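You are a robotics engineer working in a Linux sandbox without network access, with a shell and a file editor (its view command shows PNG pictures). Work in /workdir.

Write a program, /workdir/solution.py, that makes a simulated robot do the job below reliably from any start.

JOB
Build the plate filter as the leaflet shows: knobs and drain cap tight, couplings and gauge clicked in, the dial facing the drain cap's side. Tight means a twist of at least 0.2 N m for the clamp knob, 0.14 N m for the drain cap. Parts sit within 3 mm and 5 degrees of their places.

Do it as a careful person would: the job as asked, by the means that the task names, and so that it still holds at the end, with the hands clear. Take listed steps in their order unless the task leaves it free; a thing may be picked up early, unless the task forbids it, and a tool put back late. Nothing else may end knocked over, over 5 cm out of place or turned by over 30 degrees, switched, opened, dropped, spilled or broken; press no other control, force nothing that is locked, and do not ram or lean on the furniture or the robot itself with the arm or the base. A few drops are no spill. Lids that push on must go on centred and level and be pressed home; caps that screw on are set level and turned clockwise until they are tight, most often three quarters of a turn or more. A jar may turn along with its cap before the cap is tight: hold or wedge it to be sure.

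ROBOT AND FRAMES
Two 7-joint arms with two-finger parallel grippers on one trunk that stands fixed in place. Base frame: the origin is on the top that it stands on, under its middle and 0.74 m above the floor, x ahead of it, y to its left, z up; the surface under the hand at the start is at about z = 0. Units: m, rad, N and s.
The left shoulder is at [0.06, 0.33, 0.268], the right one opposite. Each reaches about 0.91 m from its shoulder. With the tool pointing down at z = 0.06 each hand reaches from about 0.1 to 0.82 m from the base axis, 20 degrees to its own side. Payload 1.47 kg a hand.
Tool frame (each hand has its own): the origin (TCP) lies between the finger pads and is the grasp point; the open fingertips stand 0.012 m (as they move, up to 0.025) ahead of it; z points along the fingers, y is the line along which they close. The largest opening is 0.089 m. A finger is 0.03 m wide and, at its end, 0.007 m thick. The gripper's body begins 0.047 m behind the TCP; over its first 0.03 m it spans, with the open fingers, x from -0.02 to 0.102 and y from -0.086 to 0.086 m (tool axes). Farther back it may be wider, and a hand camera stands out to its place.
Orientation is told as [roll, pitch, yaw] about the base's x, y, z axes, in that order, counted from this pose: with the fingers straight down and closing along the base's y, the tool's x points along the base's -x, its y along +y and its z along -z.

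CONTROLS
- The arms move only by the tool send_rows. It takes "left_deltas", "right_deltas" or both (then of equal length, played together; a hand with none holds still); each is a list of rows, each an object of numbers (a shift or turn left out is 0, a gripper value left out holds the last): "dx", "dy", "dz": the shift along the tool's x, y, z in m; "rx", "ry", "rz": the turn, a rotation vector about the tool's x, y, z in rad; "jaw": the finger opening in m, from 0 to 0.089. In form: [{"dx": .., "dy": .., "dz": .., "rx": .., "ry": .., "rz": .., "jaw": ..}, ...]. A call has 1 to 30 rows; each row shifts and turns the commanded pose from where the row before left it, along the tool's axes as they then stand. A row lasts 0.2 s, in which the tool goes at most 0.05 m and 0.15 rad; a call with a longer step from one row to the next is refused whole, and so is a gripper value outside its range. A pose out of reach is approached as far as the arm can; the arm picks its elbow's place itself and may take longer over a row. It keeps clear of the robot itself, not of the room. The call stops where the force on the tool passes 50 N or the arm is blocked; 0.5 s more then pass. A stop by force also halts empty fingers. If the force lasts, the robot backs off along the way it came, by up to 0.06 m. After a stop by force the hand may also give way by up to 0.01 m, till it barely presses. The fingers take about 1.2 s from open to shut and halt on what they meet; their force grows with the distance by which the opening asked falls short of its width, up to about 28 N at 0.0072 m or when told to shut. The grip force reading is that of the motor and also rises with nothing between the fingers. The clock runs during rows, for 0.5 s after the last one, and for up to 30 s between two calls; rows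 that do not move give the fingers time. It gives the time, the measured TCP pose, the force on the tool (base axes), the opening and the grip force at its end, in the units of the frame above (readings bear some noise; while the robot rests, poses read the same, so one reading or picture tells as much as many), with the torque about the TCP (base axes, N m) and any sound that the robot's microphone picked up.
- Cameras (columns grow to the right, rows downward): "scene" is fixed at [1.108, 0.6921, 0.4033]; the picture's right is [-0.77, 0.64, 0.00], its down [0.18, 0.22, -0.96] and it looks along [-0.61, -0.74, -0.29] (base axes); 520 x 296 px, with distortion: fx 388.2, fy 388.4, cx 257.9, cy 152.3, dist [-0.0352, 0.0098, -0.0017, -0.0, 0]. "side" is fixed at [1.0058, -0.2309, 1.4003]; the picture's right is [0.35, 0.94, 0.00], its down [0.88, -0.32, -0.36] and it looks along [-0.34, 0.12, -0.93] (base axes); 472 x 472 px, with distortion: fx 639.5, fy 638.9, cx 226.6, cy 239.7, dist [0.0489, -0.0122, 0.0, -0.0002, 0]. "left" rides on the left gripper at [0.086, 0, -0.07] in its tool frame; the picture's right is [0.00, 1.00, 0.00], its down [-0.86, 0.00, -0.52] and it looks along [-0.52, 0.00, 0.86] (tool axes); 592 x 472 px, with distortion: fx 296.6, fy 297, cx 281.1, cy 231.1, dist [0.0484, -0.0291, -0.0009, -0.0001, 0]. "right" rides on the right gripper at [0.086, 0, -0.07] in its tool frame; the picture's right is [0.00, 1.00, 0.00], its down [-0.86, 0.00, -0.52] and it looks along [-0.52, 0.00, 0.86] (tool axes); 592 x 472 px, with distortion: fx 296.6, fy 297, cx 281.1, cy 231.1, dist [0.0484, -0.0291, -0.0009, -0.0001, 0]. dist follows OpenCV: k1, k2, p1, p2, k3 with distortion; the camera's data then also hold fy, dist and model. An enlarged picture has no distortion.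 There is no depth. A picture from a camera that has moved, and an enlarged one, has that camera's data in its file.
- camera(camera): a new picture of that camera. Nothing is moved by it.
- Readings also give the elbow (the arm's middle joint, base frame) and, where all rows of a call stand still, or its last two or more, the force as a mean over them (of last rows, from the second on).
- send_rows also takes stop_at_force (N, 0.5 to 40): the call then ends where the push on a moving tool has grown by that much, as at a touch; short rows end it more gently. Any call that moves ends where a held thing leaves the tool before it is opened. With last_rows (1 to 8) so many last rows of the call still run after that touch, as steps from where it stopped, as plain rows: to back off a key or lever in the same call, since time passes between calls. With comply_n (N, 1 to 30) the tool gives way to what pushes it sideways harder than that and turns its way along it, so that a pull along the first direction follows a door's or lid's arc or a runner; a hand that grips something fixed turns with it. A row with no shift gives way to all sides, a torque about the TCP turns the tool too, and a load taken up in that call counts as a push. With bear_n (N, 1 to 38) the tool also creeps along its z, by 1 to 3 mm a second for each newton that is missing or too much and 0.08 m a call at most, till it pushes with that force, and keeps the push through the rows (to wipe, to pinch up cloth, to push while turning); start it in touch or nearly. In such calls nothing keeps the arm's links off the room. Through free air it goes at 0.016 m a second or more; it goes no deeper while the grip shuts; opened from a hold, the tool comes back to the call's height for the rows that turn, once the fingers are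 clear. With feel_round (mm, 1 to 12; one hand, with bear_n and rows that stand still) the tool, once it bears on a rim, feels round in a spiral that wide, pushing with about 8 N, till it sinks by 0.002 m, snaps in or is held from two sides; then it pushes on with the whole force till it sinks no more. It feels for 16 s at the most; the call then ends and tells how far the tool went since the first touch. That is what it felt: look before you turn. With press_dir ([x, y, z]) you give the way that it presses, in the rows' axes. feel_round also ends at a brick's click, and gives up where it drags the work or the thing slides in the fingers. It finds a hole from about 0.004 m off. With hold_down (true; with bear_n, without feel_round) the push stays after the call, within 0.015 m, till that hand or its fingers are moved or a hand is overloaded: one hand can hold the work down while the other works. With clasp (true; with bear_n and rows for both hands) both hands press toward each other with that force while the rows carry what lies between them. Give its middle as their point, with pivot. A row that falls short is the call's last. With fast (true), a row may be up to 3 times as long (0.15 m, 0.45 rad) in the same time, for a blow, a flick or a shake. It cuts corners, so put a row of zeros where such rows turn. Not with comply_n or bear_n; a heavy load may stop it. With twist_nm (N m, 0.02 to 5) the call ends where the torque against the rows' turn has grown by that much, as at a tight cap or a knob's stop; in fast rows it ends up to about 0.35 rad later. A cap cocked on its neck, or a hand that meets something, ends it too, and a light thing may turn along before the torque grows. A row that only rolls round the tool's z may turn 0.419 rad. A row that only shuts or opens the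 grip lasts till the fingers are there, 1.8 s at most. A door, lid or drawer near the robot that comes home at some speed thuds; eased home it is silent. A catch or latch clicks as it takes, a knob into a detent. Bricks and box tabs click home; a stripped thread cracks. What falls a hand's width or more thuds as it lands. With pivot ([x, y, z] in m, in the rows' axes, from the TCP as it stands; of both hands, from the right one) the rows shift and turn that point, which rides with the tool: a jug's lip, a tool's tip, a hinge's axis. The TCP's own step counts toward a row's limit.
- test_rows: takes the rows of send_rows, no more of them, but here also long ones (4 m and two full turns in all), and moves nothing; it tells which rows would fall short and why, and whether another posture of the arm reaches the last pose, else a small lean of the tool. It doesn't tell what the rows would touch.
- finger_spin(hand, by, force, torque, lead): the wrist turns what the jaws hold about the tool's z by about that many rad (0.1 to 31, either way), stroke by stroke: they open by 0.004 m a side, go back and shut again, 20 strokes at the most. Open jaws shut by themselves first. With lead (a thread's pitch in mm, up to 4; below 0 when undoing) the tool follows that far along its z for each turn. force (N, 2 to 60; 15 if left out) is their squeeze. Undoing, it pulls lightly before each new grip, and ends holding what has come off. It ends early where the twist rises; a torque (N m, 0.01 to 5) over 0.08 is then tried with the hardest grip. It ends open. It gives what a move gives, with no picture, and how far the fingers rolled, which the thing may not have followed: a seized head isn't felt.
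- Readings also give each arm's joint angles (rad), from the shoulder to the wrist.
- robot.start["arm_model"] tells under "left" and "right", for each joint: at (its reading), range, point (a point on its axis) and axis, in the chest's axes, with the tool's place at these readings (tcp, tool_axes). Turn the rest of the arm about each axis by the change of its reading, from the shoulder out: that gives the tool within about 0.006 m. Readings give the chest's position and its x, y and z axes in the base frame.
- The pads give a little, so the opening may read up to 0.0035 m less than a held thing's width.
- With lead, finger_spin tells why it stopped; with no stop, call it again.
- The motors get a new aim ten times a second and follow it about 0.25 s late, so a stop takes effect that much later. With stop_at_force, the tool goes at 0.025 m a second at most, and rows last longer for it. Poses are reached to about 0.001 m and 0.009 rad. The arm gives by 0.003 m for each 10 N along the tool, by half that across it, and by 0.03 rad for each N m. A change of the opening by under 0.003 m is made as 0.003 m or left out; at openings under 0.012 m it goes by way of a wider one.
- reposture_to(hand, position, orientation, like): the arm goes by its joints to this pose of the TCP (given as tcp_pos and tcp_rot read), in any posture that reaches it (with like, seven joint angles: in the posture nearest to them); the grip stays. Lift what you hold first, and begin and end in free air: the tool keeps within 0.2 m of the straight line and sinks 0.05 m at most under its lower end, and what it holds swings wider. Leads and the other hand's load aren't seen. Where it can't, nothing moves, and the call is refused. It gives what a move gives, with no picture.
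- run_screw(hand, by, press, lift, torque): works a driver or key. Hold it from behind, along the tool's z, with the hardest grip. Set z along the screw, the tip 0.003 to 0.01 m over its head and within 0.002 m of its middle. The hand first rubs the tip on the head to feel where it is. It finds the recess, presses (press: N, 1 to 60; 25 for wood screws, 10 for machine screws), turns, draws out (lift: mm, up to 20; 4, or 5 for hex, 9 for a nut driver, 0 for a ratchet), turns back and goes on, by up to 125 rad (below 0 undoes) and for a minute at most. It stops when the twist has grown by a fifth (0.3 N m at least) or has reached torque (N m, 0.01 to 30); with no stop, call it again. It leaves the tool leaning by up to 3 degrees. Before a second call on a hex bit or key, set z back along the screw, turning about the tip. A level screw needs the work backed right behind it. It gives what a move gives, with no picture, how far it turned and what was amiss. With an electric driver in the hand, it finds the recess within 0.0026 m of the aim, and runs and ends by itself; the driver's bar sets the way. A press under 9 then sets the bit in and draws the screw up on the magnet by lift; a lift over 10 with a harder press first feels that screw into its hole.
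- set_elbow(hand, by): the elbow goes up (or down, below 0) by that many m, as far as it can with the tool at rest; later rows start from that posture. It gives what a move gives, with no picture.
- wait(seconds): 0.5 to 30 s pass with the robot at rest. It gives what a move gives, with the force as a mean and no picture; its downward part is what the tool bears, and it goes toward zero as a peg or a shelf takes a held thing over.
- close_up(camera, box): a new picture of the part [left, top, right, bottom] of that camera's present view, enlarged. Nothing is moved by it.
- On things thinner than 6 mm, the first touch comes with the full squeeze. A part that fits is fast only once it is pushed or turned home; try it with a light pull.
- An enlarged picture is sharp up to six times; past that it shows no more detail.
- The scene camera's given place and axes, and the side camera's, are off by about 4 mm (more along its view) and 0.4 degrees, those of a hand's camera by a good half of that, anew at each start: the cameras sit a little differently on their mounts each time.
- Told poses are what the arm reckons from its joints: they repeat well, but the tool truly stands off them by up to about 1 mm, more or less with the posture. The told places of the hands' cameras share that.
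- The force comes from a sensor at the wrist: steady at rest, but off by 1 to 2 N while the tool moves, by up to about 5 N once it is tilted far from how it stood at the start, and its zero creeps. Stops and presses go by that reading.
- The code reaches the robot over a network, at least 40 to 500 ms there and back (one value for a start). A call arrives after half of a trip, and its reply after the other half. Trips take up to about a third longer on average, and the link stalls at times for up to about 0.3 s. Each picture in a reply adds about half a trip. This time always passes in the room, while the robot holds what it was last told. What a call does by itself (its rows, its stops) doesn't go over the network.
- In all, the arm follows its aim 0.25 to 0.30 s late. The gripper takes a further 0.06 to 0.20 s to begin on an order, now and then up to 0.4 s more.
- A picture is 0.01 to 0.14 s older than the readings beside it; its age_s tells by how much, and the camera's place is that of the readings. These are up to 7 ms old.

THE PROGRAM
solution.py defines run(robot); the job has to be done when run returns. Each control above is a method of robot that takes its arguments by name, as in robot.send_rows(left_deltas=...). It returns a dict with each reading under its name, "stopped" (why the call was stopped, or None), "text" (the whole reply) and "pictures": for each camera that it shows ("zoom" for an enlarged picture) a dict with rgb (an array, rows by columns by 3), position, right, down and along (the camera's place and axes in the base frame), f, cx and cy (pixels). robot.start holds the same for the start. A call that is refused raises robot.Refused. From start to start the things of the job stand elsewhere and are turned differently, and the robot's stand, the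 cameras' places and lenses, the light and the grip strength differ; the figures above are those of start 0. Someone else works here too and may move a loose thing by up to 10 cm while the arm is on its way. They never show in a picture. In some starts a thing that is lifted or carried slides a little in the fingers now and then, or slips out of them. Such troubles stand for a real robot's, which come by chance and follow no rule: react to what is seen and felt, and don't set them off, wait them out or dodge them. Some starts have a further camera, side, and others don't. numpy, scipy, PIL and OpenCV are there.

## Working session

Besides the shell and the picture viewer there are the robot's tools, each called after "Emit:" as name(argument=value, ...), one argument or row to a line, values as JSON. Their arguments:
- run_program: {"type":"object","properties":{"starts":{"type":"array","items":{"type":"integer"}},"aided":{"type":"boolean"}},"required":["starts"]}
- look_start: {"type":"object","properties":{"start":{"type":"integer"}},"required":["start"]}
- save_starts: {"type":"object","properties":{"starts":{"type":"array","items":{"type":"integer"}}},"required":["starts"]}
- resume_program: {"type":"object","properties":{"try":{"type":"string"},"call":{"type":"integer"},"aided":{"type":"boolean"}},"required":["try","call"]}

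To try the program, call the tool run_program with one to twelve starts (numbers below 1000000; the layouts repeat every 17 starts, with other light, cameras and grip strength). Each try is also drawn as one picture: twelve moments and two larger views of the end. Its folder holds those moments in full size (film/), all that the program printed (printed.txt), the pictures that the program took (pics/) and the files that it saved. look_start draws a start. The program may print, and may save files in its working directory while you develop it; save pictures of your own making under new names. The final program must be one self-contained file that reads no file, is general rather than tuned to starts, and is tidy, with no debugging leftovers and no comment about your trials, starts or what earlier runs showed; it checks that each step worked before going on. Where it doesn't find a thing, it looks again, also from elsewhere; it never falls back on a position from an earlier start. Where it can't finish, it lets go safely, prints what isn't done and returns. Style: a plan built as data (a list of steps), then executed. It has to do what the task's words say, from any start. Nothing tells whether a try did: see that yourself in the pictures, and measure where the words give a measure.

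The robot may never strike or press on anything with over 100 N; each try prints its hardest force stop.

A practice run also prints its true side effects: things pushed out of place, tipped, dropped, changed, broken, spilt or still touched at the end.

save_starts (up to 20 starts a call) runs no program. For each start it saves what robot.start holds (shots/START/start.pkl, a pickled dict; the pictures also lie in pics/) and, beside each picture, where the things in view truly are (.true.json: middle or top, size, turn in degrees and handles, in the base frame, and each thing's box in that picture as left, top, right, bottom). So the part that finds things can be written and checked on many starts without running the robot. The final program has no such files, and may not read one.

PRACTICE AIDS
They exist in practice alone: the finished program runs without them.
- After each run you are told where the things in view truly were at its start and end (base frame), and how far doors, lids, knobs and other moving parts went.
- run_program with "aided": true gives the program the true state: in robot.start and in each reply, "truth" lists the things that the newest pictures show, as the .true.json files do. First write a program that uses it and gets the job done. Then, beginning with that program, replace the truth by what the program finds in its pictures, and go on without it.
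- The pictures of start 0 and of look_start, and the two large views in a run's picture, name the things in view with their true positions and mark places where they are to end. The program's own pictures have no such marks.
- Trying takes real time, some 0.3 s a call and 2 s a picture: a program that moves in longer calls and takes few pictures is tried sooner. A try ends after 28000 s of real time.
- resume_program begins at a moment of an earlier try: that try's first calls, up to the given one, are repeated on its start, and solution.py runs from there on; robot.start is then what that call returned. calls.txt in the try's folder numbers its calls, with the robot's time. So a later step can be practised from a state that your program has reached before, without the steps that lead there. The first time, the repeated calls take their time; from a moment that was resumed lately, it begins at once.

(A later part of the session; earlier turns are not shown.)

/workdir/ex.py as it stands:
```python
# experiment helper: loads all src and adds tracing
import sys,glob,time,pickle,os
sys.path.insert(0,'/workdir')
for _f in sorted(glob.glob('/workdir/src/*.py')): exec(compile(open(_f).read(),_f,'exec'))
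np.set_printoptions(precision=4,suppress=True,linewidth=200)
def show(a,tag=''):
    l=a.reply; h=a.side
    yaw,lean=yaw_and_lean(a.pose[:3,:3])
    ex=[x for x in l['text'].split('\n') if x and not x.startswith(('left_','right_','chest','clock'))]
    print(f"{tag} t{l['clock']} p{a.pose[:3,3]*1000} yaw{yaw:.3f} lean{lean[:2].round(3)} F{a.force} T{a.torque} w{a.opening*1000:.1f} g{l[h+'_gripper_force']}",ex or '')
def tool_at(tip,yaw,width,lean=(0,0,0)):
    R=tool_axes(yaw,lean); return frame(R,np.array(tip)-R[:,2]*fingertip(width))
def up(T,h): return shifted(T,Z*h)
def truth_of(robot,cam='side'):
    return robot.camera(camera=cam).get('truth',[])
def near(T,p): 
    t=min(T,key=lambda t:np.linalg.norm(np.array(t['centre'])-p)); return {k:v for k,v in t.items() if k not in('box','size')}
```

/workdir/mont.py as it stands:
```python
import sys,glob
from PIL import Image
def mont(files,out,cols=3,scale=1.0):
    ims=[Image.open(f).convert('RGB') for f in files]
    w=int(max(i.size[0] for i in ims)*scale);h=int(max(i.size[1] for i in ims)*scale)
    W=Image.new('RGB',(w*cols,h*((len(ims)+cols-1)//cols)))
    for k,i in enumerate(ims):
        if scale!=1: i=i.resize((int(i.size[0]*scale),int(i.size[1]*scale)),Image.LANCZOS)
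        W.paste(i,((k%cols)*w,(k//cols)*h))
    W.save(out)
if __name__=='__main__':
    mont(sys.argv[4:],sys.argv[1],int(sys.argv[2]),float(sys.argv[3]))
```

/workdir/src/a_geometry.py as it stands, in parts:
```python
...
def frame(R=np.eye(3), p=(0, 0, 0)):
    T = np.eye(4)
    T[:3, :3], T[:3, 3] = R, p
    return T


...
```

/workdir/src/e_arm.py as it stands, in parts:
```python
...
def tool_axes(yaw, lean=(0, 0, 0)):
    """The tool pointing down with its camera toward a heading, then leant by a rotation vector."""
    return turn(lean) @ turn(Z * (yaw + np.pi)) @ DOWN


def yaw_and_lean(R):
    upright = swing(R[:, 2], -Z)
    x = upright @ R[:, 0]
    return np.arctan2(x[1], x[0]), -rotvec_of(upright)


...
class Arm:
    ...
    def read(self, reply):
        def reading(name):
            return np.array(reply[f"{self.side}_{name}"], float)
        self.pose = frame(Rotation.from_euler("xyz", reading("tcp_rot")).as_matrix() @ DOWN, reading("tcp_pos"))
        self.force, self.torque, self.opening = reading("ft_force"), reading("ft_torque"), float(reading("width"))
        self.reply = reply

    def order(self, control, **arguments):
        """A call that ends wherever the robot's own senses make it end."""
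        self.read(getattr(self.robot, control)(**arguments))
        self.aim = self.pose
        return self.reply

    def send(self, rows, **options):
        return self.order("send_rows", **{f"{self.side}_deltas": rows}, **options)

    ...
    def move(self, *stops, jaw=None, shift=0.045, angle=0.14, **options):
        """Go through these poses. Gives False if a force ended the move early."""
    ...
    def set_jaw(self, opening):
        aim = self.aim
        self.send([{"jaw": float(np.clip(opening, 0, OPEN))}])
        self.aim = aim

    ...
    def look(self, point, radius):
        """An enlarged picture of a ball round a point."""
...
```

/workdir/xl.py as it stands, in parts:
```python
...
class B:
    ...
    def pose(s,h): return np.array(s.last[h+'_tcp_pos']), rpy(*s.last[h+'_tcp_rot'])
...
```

View /workdir/v/a.png

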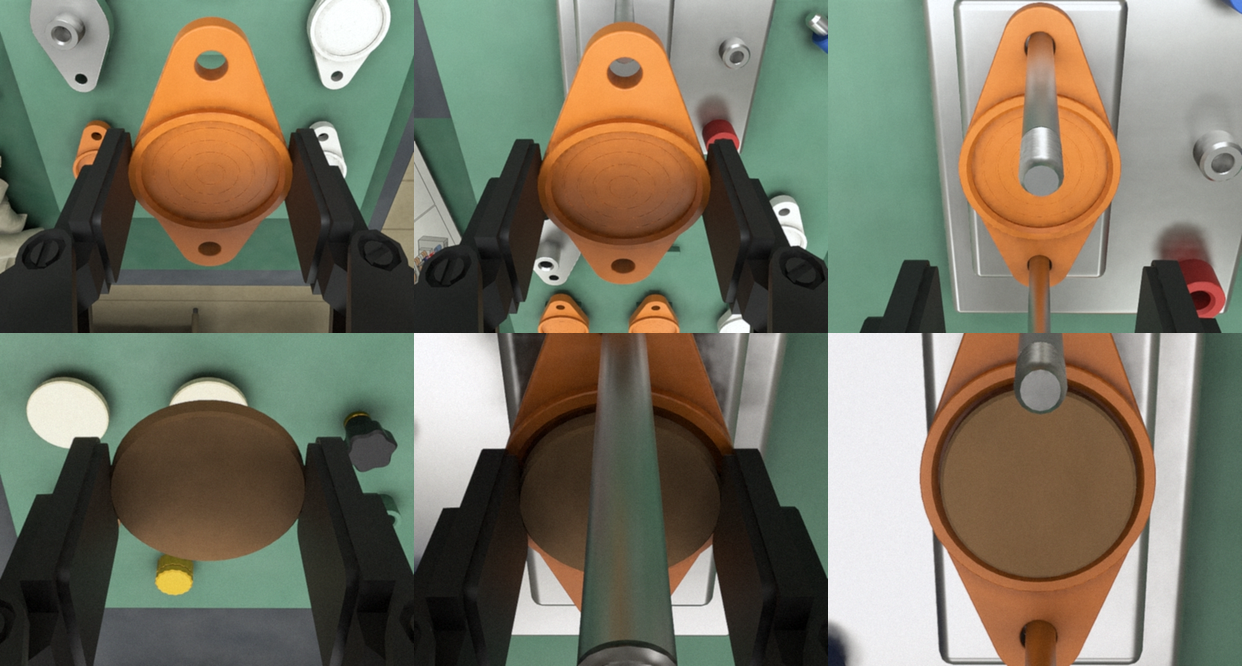

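```bash
cd /workdir
cat >> ex.py <<'EOF'
_out=open('dbg.txt','w')
def P(*a): print(*a,file=_out,flush=True)
def show(a,tag=''):
    l=a.reply; h=a.side
    yaw,lean=yaw_and_lean(a.pose[:3,:3])
    ex=[x[:330] for x in l['text'].split('\n') if x and not x.startswith(('left','right','chest','clock'))]
    ex=[x.split('; the commanded')[0].replace('the force on the tool changed by as much as was asked','FORCE') for x in ex]
    P(f"{tag} t{l['clock']} p{(a.pose[:3,3]*1000).round(1)} yaw{yaw:.3f} ln{lean[:2].round(3)} F{a.force} T{a.torque} w{a.opening*1000:.1f} g{l[h+'_gripper_force']}",ex or '')
EOF
cat > solution.py <<'EOF'
exec(open('/workdir/ex.py').read())
def run(robot):
    L,R=Arm(robot,'left'),Arm(robot,'right')
    B=np.array([0.5,-0.08,0.008])
    park={L:frame(tool_axes(-1.57),(0.4,0.35,0.3)),R:frame(tool_axes(1.57),(0.4,-0.45,0.3))}
    L.move(park[L])
    plates=[(0.535,-0.27),(0.635,-0.27),(0.535,-0.415),(0.635,-0.415),(0.435,-0.415),(0.435,-0.27)]
    pads=[(0.565,0.07),(0.645,0.23),(0.645,0.07),(0.565,0.15),(0.645,0.15)]
    for k in range(6):
        a=R; g=tool_at((*plates[k],0.016),1.57,0.056)
        a.move(up(g,0.15),up(g,0.03),jaw=0.07); a.move(g,shift=0.01,stop_at_force=5)
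        a.set_jaw(0.045)
        a.move(up(g,0.02),shift=0.01); a.move(up(g,0.15)); show(a,'lift')
        t=tool_at(B+Z*(0.125+0.006),1.57,0.056)
        a.move(up(t,0.03),t); a.look(B+Z*0.125,0.06)
        t=tool_at(B+Z*(0.03+0.014*k-0.003),1.57,0.056)
        a.move(t,shift=0.005,stop_at_force=4); show(a,'down')
        a.set_jaw(0.07); a.move(up(a.pose,0.15),park[a])
        P(near(truth_of(robot),B+Z*(0.035+0.014*k)))
        if k==5: break
        a=L; g=tool_at((*pads[k],0.0175),-1.57,0.046)
        a.move(up(g,0.15),up(g,0.03),jaw=0.058); a.move(g,shift=0.01,stop_at_force=5)
        a.set_jaw(0.042)
        a.move(up(g,0.02),shift=0.01); a.move(up(g,0.15)); show(a,'lift')
        t=tool_at(B+Z*(0.125+0.006),-1.57,0.046)
        a.move(up(t,0.03),t)
        t=tool_at(B+Z*(0.03+0.014*k+0.008-0.003),-1.57,0.046)
        a.move(t,shift=0.005,stop_at_force=3); show(a,'down')
        a.set_jaw(0.056); a.move(up(a.pose,0.15),park[a])
        P(near(truth_of(robot),B+Z*(0.04+0.014*k)))
EOF
```

```text
(no output)
```

Emit:
run_program(
  starts=[0],
  aided=true,
)

```text
start 0: the program ran to its end; ended at 218 s after 117 calls; force stops 0; side effects: none; picture: runs/010_start0/film.png
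truly, at the start (base frame, m): feed plate middle [0.535, -0.27, 0.021], turned 90.0 degrees; coarse pad middle [0.645, 0.23, 0.019], turned 90.0 degrees; drain plate middle [0.635, -0.415, 0.021], turned 90.0 degrees; coarse pad middle [0.565, 0.07, 0.019], turned 90.0 degrees; feed plate middle [0.435, -0.415, 0.021], turned 90.0 degrees; fine pad middle [0.645, 0.07, 0.019], turned 90.0 degrees; drain plate middle [0.635, -0.27, 0.021], turned 90.0 degrees; fine pad middle [0.565, 0.15, 0.019], turned 90.0 degrees; feed plate middle [0.535, -0.415, 0.021], turned 90.0 degrees; fine pad middle [0.645, 0.15, 0.019], turned 90.0 degrees; filter head middle [0.435, -0.27, 0.03], turned 90.0 degrees; clamp knob middle [0.709, 0.142, 0.015], turned 55.0 degrees; clamp knob middle [0.475, 0.163, 0.023], turned 49.0 degrees; inlet coupling middle [0.649, -0.007, 0.018], turned 124.0 degrees; outlet coupling middle [0.636, -0.074, 0.018], turned -36.0 degrees; drain cap middle [0.589, 0.289, 0.017], turned 161.0 degrees
truly, at the end (base frame, m): feed plate middle [0.501, -0.08, 0.043], turned 90.0 degrees; coarse pad middle [0.501, -0.079, 0.063], turned 90.0 degrees; drain plate middle [0.501, -0.08, 0.085], turned 90.0 degrees; coarse pad middle [0.5, -0.08, 0.049], turned 90.0 degrees; feed plate middle [0.5, -0.079, 0.099], turned 90.0 degrees; fine pad middle [0.5, -0.079, 0.076], turned 90.0 degrees; drain plate middle [0.501, -0.08, 0.057], turned 90.0 degrees; fine pad middle [0.501, -0.08, 0.09], turned 80.0 degrees; feed plate middle [0.5, -0.08, 0.071], turned 90.0 degrees; fine pad middle [0.5, -0.08, 0.104], turned 90.0 degrees; filter head middle [0.5, -0.08, 0.122], turned 90.0 degrees; clamp knob middle [0.709, 0.142, 0.015], turned 55.0 degrees;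 clamp knob middle [0.475, 0.163, 0.023], turned 49.0 degrees; inlet coupling middle [0.646, -0.009, 0.018], turned -146.0 degrees; outlet coupling middle [0.634, -0.077, 0.018], turned -125.0 degrees; drain cap middle [0.589, 0.289, 0.017], turned 161.0 degrees
```

```bash
cd /workdir && d=$(ls -d runs/* | tail -1); grep -v lift $d/dbg.txt | cut -c1-220; tail -3 $d/calls.txt | cut -c1-200
```

```text
down t15.4 p[501.  -79.5 152.7] yaw1.564 ln[ 0.003 -0.002] F[-0.6 -0.7 -0.5] T[ 0.    0.   -0.02] w55.9 g28.1 ['stopped in row 4 (right hand): FORCE']
{'name': 'feed plate', 'centre': [0.5, -0.08, 0.044], 'yaw': 90.0, 'tilt': 0, 'foot_top_z': [0.038, 0.049]}
down t36.4 p[499.4 -80.3  72.8] yaw-1.562 ln[-0.002  0.002] F[-0.2 -0.3  0.2] T[ 0.06 -0.05  0.01] w45.9 g17.6 ['stopped in row 20 (left hand): FORCE']
{'name': 'coarse pad', 'centre': [0.5, -0.08, 0.049], 'yaw': 90.0, 'tilt': 0, 'foot_top_z': [0.046, 0.052]}
down t58.0 p[500.6 -80.4  74.8] yaw1.571 ln[-0. -0.] F[ 0.1 -0.2  1.2] T[0.02 0.02 0.  ] w55.9 g28.2 ['stopped in row 19 (right hand): FORCE']
{'name': 'drain plate', 'centre': [0.501, -0.081, 0.058], 'yaw': 90.0, 'tilt': 0, 'foot_top_z': [0.052, 0.063]}
down t78.5 p[500.4 -79.2  86.5] yaw-1.571 ln[-0. -0.] F[-0.1  0.   0.3] T[0.01 0.02 0.01] w45.9 g18.2 ['stopped in row 17 (left hand): FORCE']
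{'name': 'coarse pad', 'centre': [0.5, -0.08, 0.063], 'yaw': 90.0, 'tilt': 0, 'foot_top_z': [0.06, 0.066]}
down t96.3 p[500.1 -80.8 153.5] yaw1.569 ln[ 0.003 -0.   ] F[-0.2 -0.1 -0.4] T[-0.02 -0.01 -0.01] w55.9 g28.1 ['stopped in row 4 (right hand): FORCE']
{'name': 'feed plate', 'centre': [0.5, -0.08, 0.071], 'yaw': 90.0, 'tilt': 0, 'foot_top_z': [0.066, 0.077]}
down t116.4 p[499.9 -79.4 100.5] yaw-1.570 ln[ 0.002 -0.002] F[-0.4  0.2  0.3] T[-0.01 -0.03  0.01] w45.9 g17.7 ['stopped in row 14 (left hand): FORCE']
{'name': 'fine pad', 'centre': [0.5, -0.079, 0.077], 'yaw': 90.0, 'tilt': 0, 'foot_top_z': [0.074, 0.08]}
down t137.4 p[500.5 -80.3 102.4] yaw1.571 ln[0.    0.003] F[-0.4  0.   1. ] T[-0.03  0.   -0.02] w55.9 g27.7 ['stopped in row 13 (right hand): FORCE']
{'name': 'drain plate', 'centre': [0.501, -0.08, 0.085], 'yaw': 90.0, 'tilt': 0, 'foot_top_z': [0.08, 0.091]}
down t156.4 p[500.3 -79.2 114.2] yaw-1.568 ln[-0.002 -0.002] F[-0.1 -0.1  0.3] T[ 0.   -0.03  0.02] w45.1 g17.0 ['stopped in row 11 (left hand): FORCE']
{'name': 'fine pad', 'centre': [0.501, -0.079, 0.09], 'yaw': 80.0, 'tilt': 0, 'foot_top_z': [0.087, 0.093]}
down t175.3 p[499.8 -80.  116.3] yaw1.571 ln[ 0.002 -0.002] F[-0.2  0.   1.2] T[ 0.   -0.03 -0.01] w55.9 g27.7 ['stopped in row 10 (right hand): FORCE']
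{'name': 'feed plate', 'centre': [0.5, -0.08, 0.099], 'yaw': 90.0, 'tilt': 0, 'foot_top_z': [0.093, 0.104]}
down t195.1 p[500.5 -80.5 128.1] yaw-1.570 ln[-0.002 -0.005] F[-0.4  0.4  0.1] T[-0.02 -0.02  0.03] w45.9 g17.5 ['stopped in row 8 (left hand): FORCE']
{'name': 'fine pad', 'centre': [0.501, -0.081, 0.104], 'yaw': 90.0, 'tilt': 0, 'foot_top_z': [0.101, 0.107]}
down t212.5 p[501.2 -79.9 153.3] yaw1.566 ln[0.003 0.002] F[-0.8 -0.2 -4.4] T[-0.01 -0.01 -0.04] w55.9 g28.1 ['stopped in row 4 (right hand): FORCE']
{'name': 'filter head', 'centre': [0.5, -0.08, 0.122], 'yaw': 90.0, 'tilt': 0, 'foot_top_z': [0.107, 0.137]}
115 213.7 s send_rows
116 217.7 s send_rows
117 217.8 s camera
```

```bash
cd /workdir
cat > solution.py <<'EOF'
exec(open('/workdir/ex.py').read())
def run(robot):
    robot.start.setdefault('arm_model',pickle.load(open('/workdir/shots/0/start.pkl','rb'))['arm_model'])
    for h in('left','right'): robot.start['pictures'].setdefault(h,robot.camera(camera=h)['pictures'][h])
    L,R=Arm(robot,'left'),Arm(robot,'right')
    B=np.array([0.5,-0.08,0.008])
    park={L:frame(tool_axes(-1.57),(0.4,0.35,0.3)),R:frame(tool_axes(1.57),(0.4,-0.45,0.3))}
    a=L
    for (x,y,foot,kyaw),side in(((0.475,0.163,0.008,49),1),((0.709,0.142,0.0,55),-1)):
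        yaw=np.radians(kyaw+90-180)
        g=tool_at((x,y,foot+0.016),yaw,0.026)
        a.move(up(g,0.15),up(g,0.03),jaw=0.045); a.look(np.array([x,y,0.03]),0.03); a.move(g,shift=0.01,stop_at_force=5)
        a.set_jaw(0.0); show(a,'shut')
        a.move(up(g,0.02),shift=0.01); a.move(up(g,0.16)); show(a,'lift')
        t=tool_at(B+(0,side*0.042,0.125+0.006+0.016),-1.57,0.026)
        a.move(up(t,0.02),t); a.look(B+(0,side*0.042,0.135),0.03); show(a,'over')
        a.move(up(t,-0.025),shift=0.003,stop_at_force=4); show(a,'down'); a.look(B+(0,side*0.042,0.135),0.03)
        for i in range(3):
            a.order('finger_spin',hand=a.side,by=12,force=15,torque=0.3,lead=1.25); show(a,'spin')
            P(near(truth_of(robot),B+(0,side*0.042,0.135))); a.look(B+(0,side*0.042,0.135),0.03)
        a.move(up(a.pose,0.1))
    a.move(park[a])
EOF
```

```text
(no output)
```

Emit:
resume_program(
  try="010_start0",
  call=117,
  aided=true,
)

```text
start 0: the program ran to its end; ended at 545 s after 43 calls; force stops 0; side effects: none; picture: runs/011_start0/film.png
truly, at the start (base frame, m): feed plate middle [0.535, -0.27, 0.021], turned 90.0 degrees; coarse pad middle [0.645, 0.23, 0.019], turned 90.0 degrees; drain plate middle [0.635, -0.415, 0.021], turned 90.0 degrees; coarse pad middle [0.565, 0.07, 0.019], turned 90.0 degrees; feed plate middle [0.435, -0.415, 0.021], turned 90.0 degrees; fine pad middle [0.645, 0.07, 0.019], turned 90.0 degrees; drain plate middle [0.635, -0.27, 0.021], turned 90.0 degrees; fine pad middle [0.565, 0.15, 0.019], turned 90.0 degrees; feed plate middle [0.535, -0.415, 0.021], turned 90.0 degrees; fine pad middle [0.645, 0.15, 0.019], turned 90.0 degrees; filter head middle [0.435, -0.27, 0.03], turned 90.0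 degrees; clamp knob middle [0.709, 0.142, 0.015], turned 55.0 degrees; clamp knob middle [0.475, 0.163, 0.023], turned 49.0 degrees; inlet coupling middle [0.649, -0.007, 0.018], turned 124.0 degrees; outlet coupling middle [0.636, -0.074, 0.018], turned -36.0 degrees; drain cap middle [0.589, 0.289, 0.017], turned 161.0 degrees
truly, at the end (base frame, m): feed plate middle [0.5, -0.08, 0.044], turned 90.0 degrees; drain plate middle [0.5, -0.08, 0.085], turned 90.0 degrees; feed plate middle [0.5, -0.079, 0.099], turned 90.0 degrees; drain plate middle [0.5, -0.08, 0.057], turned 90.0 degrees; feed plate middle [0.5, -0.08, 0.071], turned 90.0 degrees; filter head middle [0.5, -0.08, 0.123], turned 90.0 degrees; clamp knob middle [0.5, -0.122, 0.139], turned 96.0 degrees; clamp knob middle [0.5, -0.038, 0.139], turned 98.0 degrees; inlet coupling middle [0.646, -0.009, 0.018], turned -146.0 degrees; outlet coupling middle [0.634, -0.077, 0.018], turned -125.0 degrees; drain cap middle [0.589, 0.289, 0.017], turned 161.0 degrees; pressure gauge middle [0.384, 0.303, 0.017], turned -55.0 degrees; stapler arm middle [0.34, 0.558, 0.201], turned to -0.0 degrees (shut 0.0, open 9.0); stapler middle [0.34, 0.56, 0.176], turned -100.0 degrees; tape dispenser middle [0.55, 0.55, 0.196], turned -90.0 degrees; cheesecloth middle [0.27, -0.509, 0.028], its own corners [[0.286, -0.491, 0.009], [0.327, -0.401, 0.005], [0.294, -0.574, 0.03], [0.23, -0.657, 0.001]], 21% lying open
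truly, parts that move: stapler arm turns from 0 (shut) to 9 (open) degrees: -0 at the start, -0 to -0 on the way, -0 at the end
```

```bash
cd /workdir && d=$(ls -d runs/* | tail -1); echo $d; cat $d/dbg.txt | cut -c1-520; tail -3 $d/calls.txt | cut -c1-200
```

```text
runs/011_start0
shut t224.7 p[474.9 162.5  49.6] yaw-0.716 ln[-0.002 -0.002] F[-0.2 -0.1 -0.5] T[-0.01 -0.03  0.03] w27.5 g27.9 
lift t227.3 p[475.2 164.1 208.2] yaw-0.716 ln[-0.002 -0.002] F[-0.1  0.1 -1. ] T[-0.02 -0.01  0.03] w27.5 g28.4 
over t229.5 p[500.5 -38.5 181.5] yaw-1.569 ln[-0.005  0.002] F[-0.1  0.  -0.3] T[-0.01 -0.01  0.02] w27.5 g28.2 
down t231.1 p[500.  -38.4 172.2] yaw-1.569 ln[-0.005  0.002] F[-0.1  0.2  0. ] T[-0.07 -0.02  0.02] w27.5 g28.0 ['stopped in row 5 (left hand): FORCE']
spin t281.2 p[500.  -38.5 169.4] yaw-1.004 ln[0.015 0.01 ] F[ 0.   0.1 -0.8] T[-0.02 -0.01  0.01] w40.8 g0.0 ['fingers rolled: 12.008', 'strokes: 6']
{'name': 'clamp knob', 'centre': [0.5, -0.038, 0.143], 'yaw': 33.0, 'tilt': 0, 'foot_top_z': [0.128, 0.158]}
spin t323.9 p[499.8 -38.6 166.9] yaw2.694 ln[ 0.012 -0.   ] F[-0.1  0.3 -0.5] T[-0.05 -0.02  0.01] w40.8 g0.0 ['fingers rolled: 12.008', 'strokes: 5']
{'name': 'clamp knob', 'centre': [0.5, -0.038, 0.141], 'yaw': 65.0, 'tilt': 0, 'foot_top_z': [0.126, 0.156]}
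spin t375.4 p[499.2 -38.6 165. ] yaw-3.025 ln[ 0.014 -0.013] F[ 0.   0.4 -0.5] T[-0.06 -0.01  0.01] w41.3 g0.1 ['fingers rolled: 12.008', 'strokes: 5']
{'name': 'clamp knob', 'centre': [0.5, -0.038, 0.139], 'yaw': 98.0, 'tilt': 0, 'foot_top_z': [0.124, 0.154]}
shut t386.0 p[708.6 141.6  41.1] yaw-0.609 ln[ 0.002 -0.001] F[ 0.2  0.5 -0.2] T[-0.08  0.01  0.01] w27.5 g28.6 
lift t390.0 p[708.9 142.6 199.4] yaw-0.609 ln[0.003 0.   ] F[ 0.   0.6 -0.9] T[-0.09  0.    0.01] w27.5 g28.4 
over t392.4 p[ 498.1 -122.2  182.5] yaw-1.576 ln[-0.005 -0.002] F[-0.4  0.3 -0.6] T[-0.06 -0.07  0.01] w27.5 g28.0 
down t394.2 p[ 499.3 -122.   171.6] yaw-1.574 ln[-0.005 -0.003] F[0.3 0.5 0. ] T[-0.12 -0.02  0.01] w27.5 g28.3 ['stopped in row 5 (left hand): FORCE']
spin t445.1 p[ 499.5 -122.2  170.8] yaw-1.018 ln[-0.011  0.005] F[ 0.   0.8 -1. ] T[-0.13  0.    0.  ] w40.5 g0.1 ['fingers rolled: 12.008', 'strokes: 6']
{'name': 'clamp knob', 'centre': [0.5, -0.122, 0.143], 'yaw': 32.0, 'tilt': 0, 'foot_top_z': [0.128, 0.158]}
spin t488.4 p[ 499.7 -122.7  169.2] yaw2.681 ln[-0.009  0.004] F[-0.1  0.9 -0.7] T[-0.14 -0.03  0.01] w41.3 g0.0 ['fingers rolled: 12.008', 'strokes: 5']
{'name': 'clamp knob', 'centre': [0.5, -0.122, 0.141], 'yaw': 64.0, 'tilt': 0, 'foot_top_z': [0.126, 0.156]}
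spin t539.6 p[ 500.1 -122.8  167.5] yaw-3.044 ln[-0.013  0.006] F[-0.5  1.2 -0.5] T[-0.19 -0.07  0.  ] w41.3 g0.0 ['fingers rolled: 12.008', 'strokes: 5']
{'name': 'clamp knob', 'centre': [0.5, -0.122, 0.139], 'yaw': 96.0, 'tilt': 0, 'foot_top_z': [0.124, 0.154]}
158 539.7 s close_up
159 541.1 s send_rows
160 544.7 s send_rows
```

```bash
cd /workdir && cat >> ex.py <<'EOF'
def resumed(robot):
    robot.start.setdefault('arm_model',pickle.load(open('/workdir/shots/0/start.pkl','rb'))['arm_model'])
    for h in('left','right'):
        if h not in robot.start['pictures']: robot.start['pictures'][h]=robot.camera(camera=h)['pictures'][h]
EOF
cat > solution.py <<'EOF'
exec(open('/workdir/ex.py').read())
def run(robot):
    resumed(robot)
    L,R=Arm(robot,'left'),Arm(robot,'right')
    B=np.array([0.5,-0.08,0.008])
    park={L:frame(tool_axes(-1.57),(0.4,0.35,0.3)),R:frame(tool_axes(1.57),(0.4,-0.45,0.3))}
    a=L
    for side in(1,-1):
        t=tool_at(B+(0,side*0.042,0.116+0.016),np.radians(8-120),0.026)
        a.move(up(t,0.1),up(t,0.03),jaw=0.042); a.move(t,shift=0.005,stop_at_force=4); show(a,'down')
        for i in range(3):
            r=a.order('finger_spin',hand=a.side,by=12,force=15,torque=0.3,lead=1.1); show(a,'spin')
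            P(near(truth_of(robot),B+(0,side*0.042,0.135))); a.look(B+(0,side*0.042,0.135),0.03)
            if r['stopped'] or r['fingers rolled']<11: P({k:v for k,v in r.items() if not k.startswith(('left','right','truth','text'))}); break
        a.set_jaw(0); show(a,'shut')
        a.send([{'rz':0.02}]*20,twist_nm=0.3); show(a,'twist')
        P(near(truth_of(robot),B+(0,side*0.042,0.135)))
        a.set_jaw(0.042)
        a.move(up(a.pose,0.1))
    g=tool_at((0.589,0.289,0.008+0.004),0,0.026)
    a.move(up(g,0.25),up(g,0.03),jaw=0.045); a.move(g,shift=0.01,stop_at_force=5)
    a.set_jaw(0.0); show(a,'shut')
    a.move(up(g,0.02),shift=0.01); a.move(up(g,0.2)); show(a,'lift')
    t=tool_at(B+(0.066,0,0.0325+0.004+0.005),0,0.026)
    a.move(up(t,0.16),up(t,0.02),t,stop_at_force=8); a.look(B+(0.066,0,0.03),0.03); show(a,'over')
    a.move(up(t,-0.02),shift=0.003,stop_at_force=4); show(a,'down'); a.look(B+(0.066,0,0.03),0.03)
    P(near(truth_of(robot),B+(0.066,0,0.04)))
    robot.close_up(camera='scene',box=[150,100,330,230])
EOF
```

```text
(no output)
```

Emit:
resume_program(
  try="011_start0",
  call=160,
  aided=true,
)

```text
start 0: the program ran to its end; ended at 696 s after 33 calls; force stops 0; side effects: filter drain is still touched; picture: runs/012_start0/film.png
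truly, at the start (base frame, m): feed plate middle [0.535, -0.27, 0.021], turned 90.0 degrees; coarse pad middle [0.645, 0.23, 0.019], turned 90.0 degrees; drain plate middle [0.635, -0.415, 0.021], turned 90.0 degrees; coarse pad middle [0.565, 0.07, 0.019], turned 90.0 degrees; feed plate middle [0.435, -0.415, 0.021], turned 90.0 degrees; fine pad middle [0.645, 0.07, 0.019], turned 90.0 degrees; drain plate middle [0.635, -0.27, 0.021], turned 90.0 degrees; fine pad middle [0.565, 0.15, 0.019], turned 90.0 degrees; feed plate middle [0.535, -0.415, 0.021], turned 90.0 degrees; fine pad middle [0.645, 0.15, 0.019], turned 90.0 degrees; filter head middle [0.435, -0.27, 0.03], turned 90.0 degrees; clamp knob middle [0.709, 0.142, 0.015], turned 55.0 degrees; clamp knob middle [0.475, 0.163, 0.023], turned 49.0 degrees; inlet coupling middle [0.649, -0.007, 0.018], turned 124.0 degrees; outlet coupling middle [0.636, -0.074, 0.018], turned -36.0 degrees; drain cap middle [0.589, 0.289, 0.017], turned 161.0 degrees
truly, at the end (base frame, m): feed plate middle [0.5, -0.08, 0.044], turned 90.0 degrees; coarse pad middle [0.501, -0.079, 0.063], turned 90.0 degrees; drain plate middle [0.501, -0.08, 0.085], turned 90.0 degrees; coarse pad middle [0.5, -0.08, 0.049], turned 90.0 degrees; feed plate middle [0.5, -0.079, 0.099], turned 90.0 degrees; fine pad middle [0.5, -0.079, 0.077], turned 90.0 degrees; drain plate middle [0.501, -0.08, 0.057], turned 90.0 degrees; feed plate middle [0.5, -0.08, 0.071], turned 90.0 degrees; filter head middle [0.5, -0.08, 0.123], turned 90.0 degrees; clamp knob middle [0.5, -0.122, 0.138], turned -178.0 degrees; clamp knob middle [0.5, -0.038, 0.136], turned 102.0 degrees; inlet coupling middle [0.646, -0.009, 0.018], turned -146.0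 degrees; outlet coupling middle [0.634, -0.077, 0.018], turned -125.0 degrees; drain cap middle [0.568, -0.08, 0.048], turned 162.0 degrees; pressure gauge middle [0.384, 0.303, 0.017], turned -55.0 degrees; filter base middle [0.524, -0.08, 0.07], turned 90.0 degrees
truly, parts that move: stapler arm turns from 0 (shut) to 9 (open) degrees: -0 at the start, -0 to -0 on the way, -0 at the end
```

```bash
cd /workdir && d=$(ls -d runs/* | tail -1); echo $d; cat $d/dbg.txt | cut -c1-520; tail -3 $d/calls.txt | cut -c1-200;  python3 mont.py v/a.png 2 0.8 $(ls $d/pics/*zoom*.png | tail -4)
```

```text
runs/012_start0
down t550.5 p[500.2 -36.6 165.4] yaw-1.955 ln[-0.001 -0.002] F[-0.1  1.1 -0.7] T[-0.18 -0.01  0.  ] w41.3 g0.1 
spin t610.5 p[499.5 -38.  163.4] yaw-1.009 ln[-0.012  0.006] F[-0.4  1.2 -0.9] T[-0.2  -0.05  0.  ] w40.8 g0.1 ['fingers rolled: 11.345', 'strokes: 7', 'stopped: it turns too hard, or the strokes slip, at about 0.24 N m']
{'name': 'clamp knob', 'centre': [0.5, -0.038, 0.136], 'yaw': 115.0, 'tilt': 0, 'foot_top_z': [0.121, 0.151]}
{'stopped': 'it turns too hard, or the strokes slip, at about 0.24 N m', 'clock': 610.5, 'chest position': [-0.0, -0.0002, 0.2678], 'chest axes': [[1.0, 0.0, 0.0], [0.0, 1.0, 0.0], [0.0, 0.0, 1.0]], 'fingers rolled': 11.345, 'strokes': 7, 'pictures': {}}
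shut t611.9 p[499.5 -37.9 163.5] yaw-1.007 ln[-0.012  0.006] F[ 0.   0.7 -0.7] T[-0.14 -0.02  0.02] w27.3 g28.1 
twist t619.0 p[499.7 -37.8 163.4] yaw-1.404 ln[-0.011  0.009] F[-0.1  1.5  0.2] T[-0.14 -0.1   0.13] w27.3 g28.4 
{'name': 'clamp knob', 'centre': [0.5, -0.038, 0.136], 'yaw': 93.0, 'tilt': 0, 'foot_top_z': [0.121, 0.151]}
down t626.1 p[ 498.4 -122.9  166.1] yaw-1.960 ln[ 0.001 -0.004] F[-0.2  1.3 -0.5] T[-0.21 -0.02  0.  ] w42.1 g0.0 
spin t654.0 p[ 499.6 -122.3  164.5] yaw-2.854 ln[ 0.    -0.015] F[ 0.   1.6 -0.8] T[-0.26  0.    0.  ] w40.5 g0.0 ['fingers rolled: 4.154', 'strokes: 4', 'stopped: the twist at the wrist rose to the torque asked for']
{'name': 'clamp knob', 'centre': [0.5, -0.122, 0.138], 'yaw': -175.0, 'tilt': 0, 'foot_top_z': [0.123, 0.153]}
{'stopped': 'the twist at the wrist rose to the torque asked for', 'clock': 654.0, 'chest position': [-0.0, -0.0002, 0.2678], 'chest axes': [[1.0, 0.0, 0.0], [0.0, 1.0, 0.0], [0.0, 0.0, 1.0]], 'fingers rolled': 4.154, 'strokes': 4, 'pictures': {}}
shut t655.6 p[ 499.6 -122.3  164.5] yaw-2.856 ln[ 0.    -0.015] F[ 0.   1.5 -0.7] T[-0.23  0.   -0.03] w26.7 g27.6 
twist t657.2 p[ 499.8 -122.3  164.5] yaw-2.912 ln[ 0.    -0.014] F[ 0.1  1.7 -0.4] T[-0.19 -0.02 -0.02] w26.7 g28.2 ['stopped in row 6 (left hand): the torque grew by the amount asked']
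{'name': 'clamp knob', 'centre': [0.5, -0.122, 0.138], 'yaw': -178.0, 'tilt': 0, 'foot_top_z': [0.123, 0.153]}
shut t669.4 p[587.5 289.   37. ] yaw0.002 ln[-0.     0.002] F[ 0.   1.5 -0.5] T[-0.25  0.    0.01] w25.7 g28.4 
lift t672.0 p[588.5 289.3 237. ] yaw0.001 ln[-0. -0.] F[ 0.1  1.4 -1.2] T[-0.23  0.03  0.01] w25.7 g28.3 
over t693.8 p[566.1 -79.7  74.2] yaw0.001 ln[-0. -0.] F[ 0.3  1.5 -0.5] T[-0.25  0.04  0.01] w25.1 g27.5 
down t695.3 p[566.4 -80.2  68.2] yaw0.001 ln[-0. -0.] F[-0.3  1.9 -0.3] T[-0.27  0.03  0.01] w25.1 g27.4 ['stopped in row 4 (left hand): FORCE']
{'name': 'drain cap', 'centre': [0.568, -0.08, 0.048], 'yaw': 162.0, 'tilt': 0, 'foot_top_z': [0.039, 0.057]}
191 695.4 s close_up
192 695.5 s camera
193 695.6 s close_up
```

View /workdir/v/a.png

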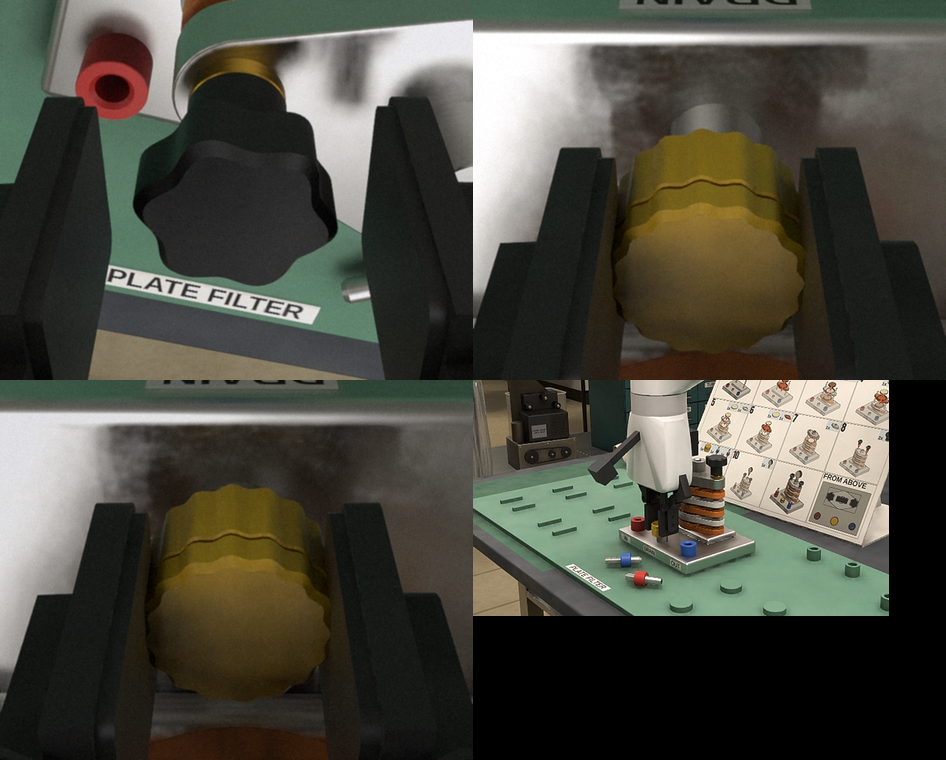

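```bash
cd /workdir
cat > solution.py <<'EOF'
exec(open('/workdir/ex.py').read())
def run(robot):
    resumed(robot)
    L,R=Arm(robot,'left'),Arm(robot,'right')
    B=np.array([0.5,-0.08,0.008])
    a=L; done={1:0,-1:0}; ky={1:np.radians(98),-1:np.radians(96)}
    for rnd in range(7):
      for side in(1,-1):
        if done[side]>=2: continue
        yaw=(ky[side]+np.pi/2)%(np.pi/3)
        t=tool_at(B+(0,side*0.042,0.114+0.016),yaw,0.026)
        a.move(up(t,0.04),jaw=0.042); a.move(t,shift=0.01)
        a.set_jaw(0); t0=a.torque[2]; out=[]
        for i in range(10 if rnd>1 else 3):
            r=a.send([{'rz':0.04,'dz':0.000007}]*8 if rnd>1 else [{'rz':0.1,'dz':0.000018}]*10,twist_nm=0.3-max(0,a.torque[2]-t0) if rnd>1 else 0.3)
            out.append('%.2f:%.2f'%(yaw_and_lean(a.pose[:3,:3])[0],a.torque[2]-t0))
            if r['stopped']: out.append('STOP'); done[side]+=1; break
        show(a,f'{side}'); P('   ',' '.join(out))
        k1=near(truth_of(robot,'scene'),B+(0,side*0.042,0.135))
        a.set_jaw(0.042); a.move(up(a.pose,0.04))
        T=truth_of(robot,'scene'); k=near(T,B+(0,side*0.042,0.135)); ky[side]=np.radians(k['yaw'])
        P('   ',k1['name'],k1['yaw'],k['name'],k['yaw'],k['foot_top_z'],[ (t['tilt'],t['foot_top_z']) for t in T if 'head' in t['name']])
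    a.move(up(a.pose,0.05))
EOF
```

```text
(no output)
```

Emit:
resume_program(
  try="011_start0",
  call=160,
  aided=true,
)

```text
start 0: the program ran to its end; ended at 755 s after 117 calls; force stops 0; side effects: none; picture: runs/013_start0/film.png
truly, at the start (base frame, m): feed plate middle [0.535, -0.27, 0.021], turned 90.0 degrees; coarse pad middle [0.645, 0.23, 0.019], turned 90.0 degrees; drain plate middle [0.635, -0.415, 0.021], turned 90.0 degrees; coarse pad middle [0.565, 0.07, 0.019], turned 90.0 degrees; feed plate middle [0.435, -0.415, 0.021], turned 90.0 degrees; fine pad middle [0.645, 0.07, 0.019], turned 90.0 degrees; drain plate middle [0.635, -0.27, 0.021], turned 90.0 degrees; fine pad middle [0.565, 0.15, 0.019], turned 90.0 degrees; feed plate middle [0.535, -0.415, 0.021], turned 90.0 degrees; fine pad middle [0.645, 0.15, 0.019], turned 90.0 degrees; filter head middle [0.435, -0.27, 0.03], turned 90.0 degrees; clamp knob middle [0.709, 0.142, 0.015], turned 55.0 degrees; clamp knob middle [0.475, 0.163, 0.023], turned 49.0 degrees; inlet coupling middle [0.649, -0.007, 0.018], turned 124.0 degrees; outlet coupling middle [0.636, -0.074, 0.018], turned -36.0 degrees; drain cap middle [0.589, 0.289, 0.017], turned 161.0 degrees
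truly, at the end (base frame, m): feed plate middle [0.5, -0.08, 0.044], turned 90.0 degrees; drain plate middle [0.5, -0.08, 0.085], turned 90.0 degrees; feed plate middle [0.5, -0.079, 0.099], turned 90.0 degrees; drain plate middle [0.501, -0.08, 0.057], turned 90.0 degrees; feed plate middle [0.5, -0.08, 0.071], turned 89.0 degrees; filter head middle [0.499, -0.08, 0.123], turned 90.0 degrees; clamp knob middle [0.5, -0.122, 0.137], turned -133.0 degrees; clamp knob middle [0.5, -0.038, 0.136], turned -167.0 degrees; inlet coupling middle [0.646, -0.009, 0.018], turned -146.0 degrees; outlet coupling middle [0.634, -0.077, 0.018], turned -125.0 degrees; drain cap middle [0.589, 0.289, 0.017], turned 161.0 degrees; pressure gauge middle [0.384, 0.303, 0.017], turned -55.0 degrees; filter base middle [0.524, -0.08, 0.07], turned 90.0 degrees; plate filter board middle [0.535, -0.08, 0.012], turned 90.0 degrees; cheesecloth middle [0.27, -0.509, 0.028], its own corners [[0.286, -0.491, 0.009], [0.327, -0.401, 0.005], [0.294, -0.574, 0.03], [0.23, -0.657, 0.001]], 21% lying open; plate filter leaflet middle [0.235, -0.141, 0.133], turned 95.0 degrees
truly, parts that move: stapler arm turns from 0 (shut) to 9 (open) degrees: -0 at the start, -0 to -0 on the way, -0 at the end
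```

```bash
cd /workdir && d=$(ls -d runs/* | tail -1); echo $d; cat $d/dbg.txt | cut -c1-220; tail -1 $d/calls.txt | cut -c1-200
```

```text
runs/013_start0
1 t560.5 p[499.7 -38.6 162.6] yaw-2.863 ln[-0.003 -0.002] F[-2.   3.9 -0.6] T[-0.24 -0.06  0.02] w27.5 g28.0 
    -0.86:0.03 -1.86:0.04 -2.86:0.02
    clamp knob -74.0 clamp knob -74.0 [0.123, 0.153] [(0, [0.108, 0.138])]
-1 t580.2 p[ 498.6 -122.6  163.2] yaw-2.900 ln[-0.004 -0.001] F[-4.2  1.9  0.3] T[-0.22 -0.01  0.04] w27.5 g27.6 
    -0.90:0.03 -1.89:0.02 -2.90:0.03
    clamp knob -76.0 clamp knob -76.0 [0.123, 0.153] [(0, [0.108, 0.138])]
1 t599.0 p[498.8 -38.8 162.5] yaw-2.732 ln[-0.003 -0.001] F[-1.1 -2.9 -0.5] T[-0.14 -0.05  0.02] w27.5 g27.9 
    -0.72:0.00 -1.72:0.01 -2.73:-0.01
    clamp knob 114.0 clamp knob 115.0 [0.122, 0.152] [(0, [0.108, 0.138])]
-1 t617.2 p[ 498.4 -123.   162.8] yaw-2.758 ln[-0.002 -0.001] F[-3.9  0.6 -0.6] T[-0.41 -0.18  0.03] w27.5 g28.5 
    -0.75:0.02 -1.75:0.02 -2.76:0.02
    clamp knob 112.0 clamp knob 113.0 [0.122, 0.152] [(0, [0.108, 0.138])]
1 t651.4 p[500.  -38.1 162.5] yaw-2.763 ln[ 0.001 -0.002] F[ 0.4  1.  -4.2] T[-0.23  0.03  0.02] w27.5 g27.9 
    0.11:0.02 -0.20:0.02 -0.52:0.01 -0.85:0.02 -1.17:-0.02 -1.48:0.02 -1.80:0.02 -2.12:0.01 -2.44:0.03 -2.76:0.01
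    clamp knob -69.0 clamp knob -69.0 [0.122, 0.152] [(0, [0.108, 0.138])]
-1 t685.7 p[ 499.1 -122.5  164.1] yaw-2.795 ln[0.001 0.004] F[-1.2 -1.5 -0.7] T[-0.2   0.01  0.03] w27.5 g27.9 
    0.08:0.01 -0.23:0.02 -0.55:0.01 -0.88:0.02 -1.20:0.01 -1.52:0.02 -1.84:0.02 -2.16:0.01 -2.48:0.00 -2.79:0.01
    clamp knob -70.0 clamp knob -70.0 [0.122, 0.152] [(0, [0.108, 0.138])]
1 t714.9 p[499.9 -38.3 162.8] yaw-1.369 ln[-0.     0.002] F[-1.3  3.1 -0.9] T[-0.23  0.03 -0.13] w27.5 g28.0 ['stopped in row 5 (left hand): the torque grew by the amount asked']
    0.05:0.01 -0.28:0.05 -0.59:0.11 -0.91:0.18 -1.23:0.21 -1.37:-0.13 STOP
    clamp knob -168.0 clamp knob -168.0 [0.121, 0.151] [(0, [0.107, 0.138])]
-1 t734.4 p[ 499.8 -122.4  162.5] yaw-0.620 ln[-0.002  0.004] F[-1.3  0.8 -0.2] T[ 0.01 -0.07 -0.1 ] w27.5 g28.3 ['stopped in row 2 (left hand): the torque grew by the amount asked']
    0.04:0.15 -0.28:0.15 -0.60:0.24 -0.62:-0.09 STOP
    clamp knob -125.0 clamp knob -125.0 [0.122, 0.152] [(0, [0.107, 0.138])]
1 t743.2 p[499.2 -39.  163.3] yaw0.712 ln[0.002 0.005] F[ 0.1  1.3 -0.7] T[-0.43 -0.1  -0.19] w27.5 g28.7 ['stopped in row 2 (left hand): the torque grew by the amount asked']
    0.71:-0.12 STOP
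    clamp knob -167.0 clamp knob -167.0 [0.121, 0.151] [(0, [0.107, 0.138])]
-1 t751.8 p[ 500.1 -122.   163.4] yaw0.278 ln[-0.004  0.001] F[-0.3  2.4  0.5] T[-0.07  0.11 -0.14] w27.5 g27.1 ['stopped in row 6 (left hand): the torque grew by the amount asked']
    0.28:-0.18 STOP
    clamp knob -133.0 clamp knob -133.0 [0.122, 0.152] [(0, [0.107, 0.138])]
277 755.0 s send_rows
```

```bash
cd /workdir
cat > solution.py <<'EOF'
exec(open('/workdir/ex.py').read())
def run(robot):
    resumed(robot)
    L,R=Arm(robot,'left'),Arm(robot,'right')
    B=np.array([0.5,-0.08,0.008]); C=B+(0.066,0,0)
    a=L
    t0=a.torque[2]
    a.send([{'rz':0.05}]*5,bear_n=4); show(a,'first')
    P(near(truth_of(robot,'scene'),C+Z*0.04))
    for k in range(24):
        z=a.pose[2,3]
        a.set_jaw(0.033)
        k0=near(truth_of(robot,'scene'),C+Z*0.04)
        a.move(frame(tool_axes(0.25),(C[0],C[1],z)),angle=0.14); f=a.force.copy()
        a.set_jaw(0); t0=a.torque[2]
        r=a.send([{'rz':0.05}]*10,bear_n=3,twist_nm=0.22); show(a,f'{k}')
        k1=near(truth_of(robot,'scene'),C+Z*0.04)
        P('   ',f,k0['yaw'],k1['name'],k1['yaw'],k1['tilt'],k1['centre'],k1['foot_top_z'],round(a.torque[2]-t0,2))
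        if r['stopped']:
            if k>3 and stop: break
        stop=r['stopped']
    a.set_jaw(0.036); a.move(up(a.pose,0.03)); a.look(C+Z*0.03,0.03); a.move(up(a.pose,0.15))
EOF
```

```text
(no output)
```

Emit:
resume_program(
  try="012_start0",
  call=193,
  aided=true,
)

```text
start 0: the program ran to its end; ended at 736 s after 38 calls; force stops 0; side effects: none; picture: runs/014_start0/film.png
truly, at the start (base frame, m): feed plate middle [0.535, -0.27, 0.021], turned 90.0 degrees; coarse pad middle [0.645, 0.23, 0.019], turned 90.0 degrees; drain plate middle [0.635, -0.415, 0.021], turned 90.0 degrees; coarse pad middle [0.565, 0.07, 0.019], turned 90.0 degrees; feed plate middle [0.435, -0.415, 0.021], turned 90.0 degrees; fine pad middle [0.645, 0.07, 0.019], turned 90.0 degrees; drain plate middle [0.635, -0.27, 0.021], turned 90.0 degrees; fine pad middle [0.565, 0.15, 0.019], turned 90.0 degrees; feed plate middle [0.535, -0.415, 0.021], turned 90.0 degrees; fine pad middle [0.645, 0.15, 0.019], turned 90.0 degrees; filter head middle [0.435, -0.27, 0.03], turned 90.0 degrees; clamp knob middle [0.709, 0.142, 0.015], turned 55.0 degrees; clamp knob middle [0.475, 0.163, 0.023], turned 49.0 degrees; inlet coupling middle [0.649, -0.007, 0.018], turned 124.0 degrees; outlet coupling middle [0.636, -0.074, 0.018], turned -36.0 degrees; drain cap middle [0.589, 0.289, 0.017], turned 161.0 degrees
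truly, at the end (base frame, m): feed plate middle [0.5, -0.08, 0.044], turned 90.0 degrees; coarse pad middle [0.501, -0.079, 0.063], turned 90.0 degrees; drain plate middle [0.5, -0.08, 0.085], turned 90.0 degrees; coarse pad middle [0.5, -0.08, 0.049], turned 90.0 degrees; feed plate middle [0.5, -0.08, 0.099], turned 90.0 degrees; fine pad middle [0.5, -0.079, 0.077], turned 89.0 degrees; drain plate middle [0.5, -0.08, 0.057], turned 90.0 degrees; feed plate middle [0.5, -0.08, 0.071], turned 90.0 degrees; filter head middle [0.499, -0.08, 0.123], turned 90.0 degrees; clamp knob middle [0.5, -0.122, 0.138], turned -170.0 degrees; clamp knob middle [0.5, -0.038, 0.136], turned 172.0 degrees; inlet coupling middle [0.646, -0.009, 0.018], turned -146.0 degrees; outlet coupling middle [0.634, -0.077, 0.018], turned -125.0 degrees; drain cap middle [0.566, -0.08, 0.04], turned 25.0 degrees; pressure gauge middle [0.384, 0.303, 0.017], turned -55.0 degrees; filter base middle [0.524, -0.08, 0.07], turned 90.0 degrees
truly, parts that move: stapler arm turns from 0 (shut) to 9 (open) degrees: -0 at the start, -0 to -0 on the way, -0 at the end
```

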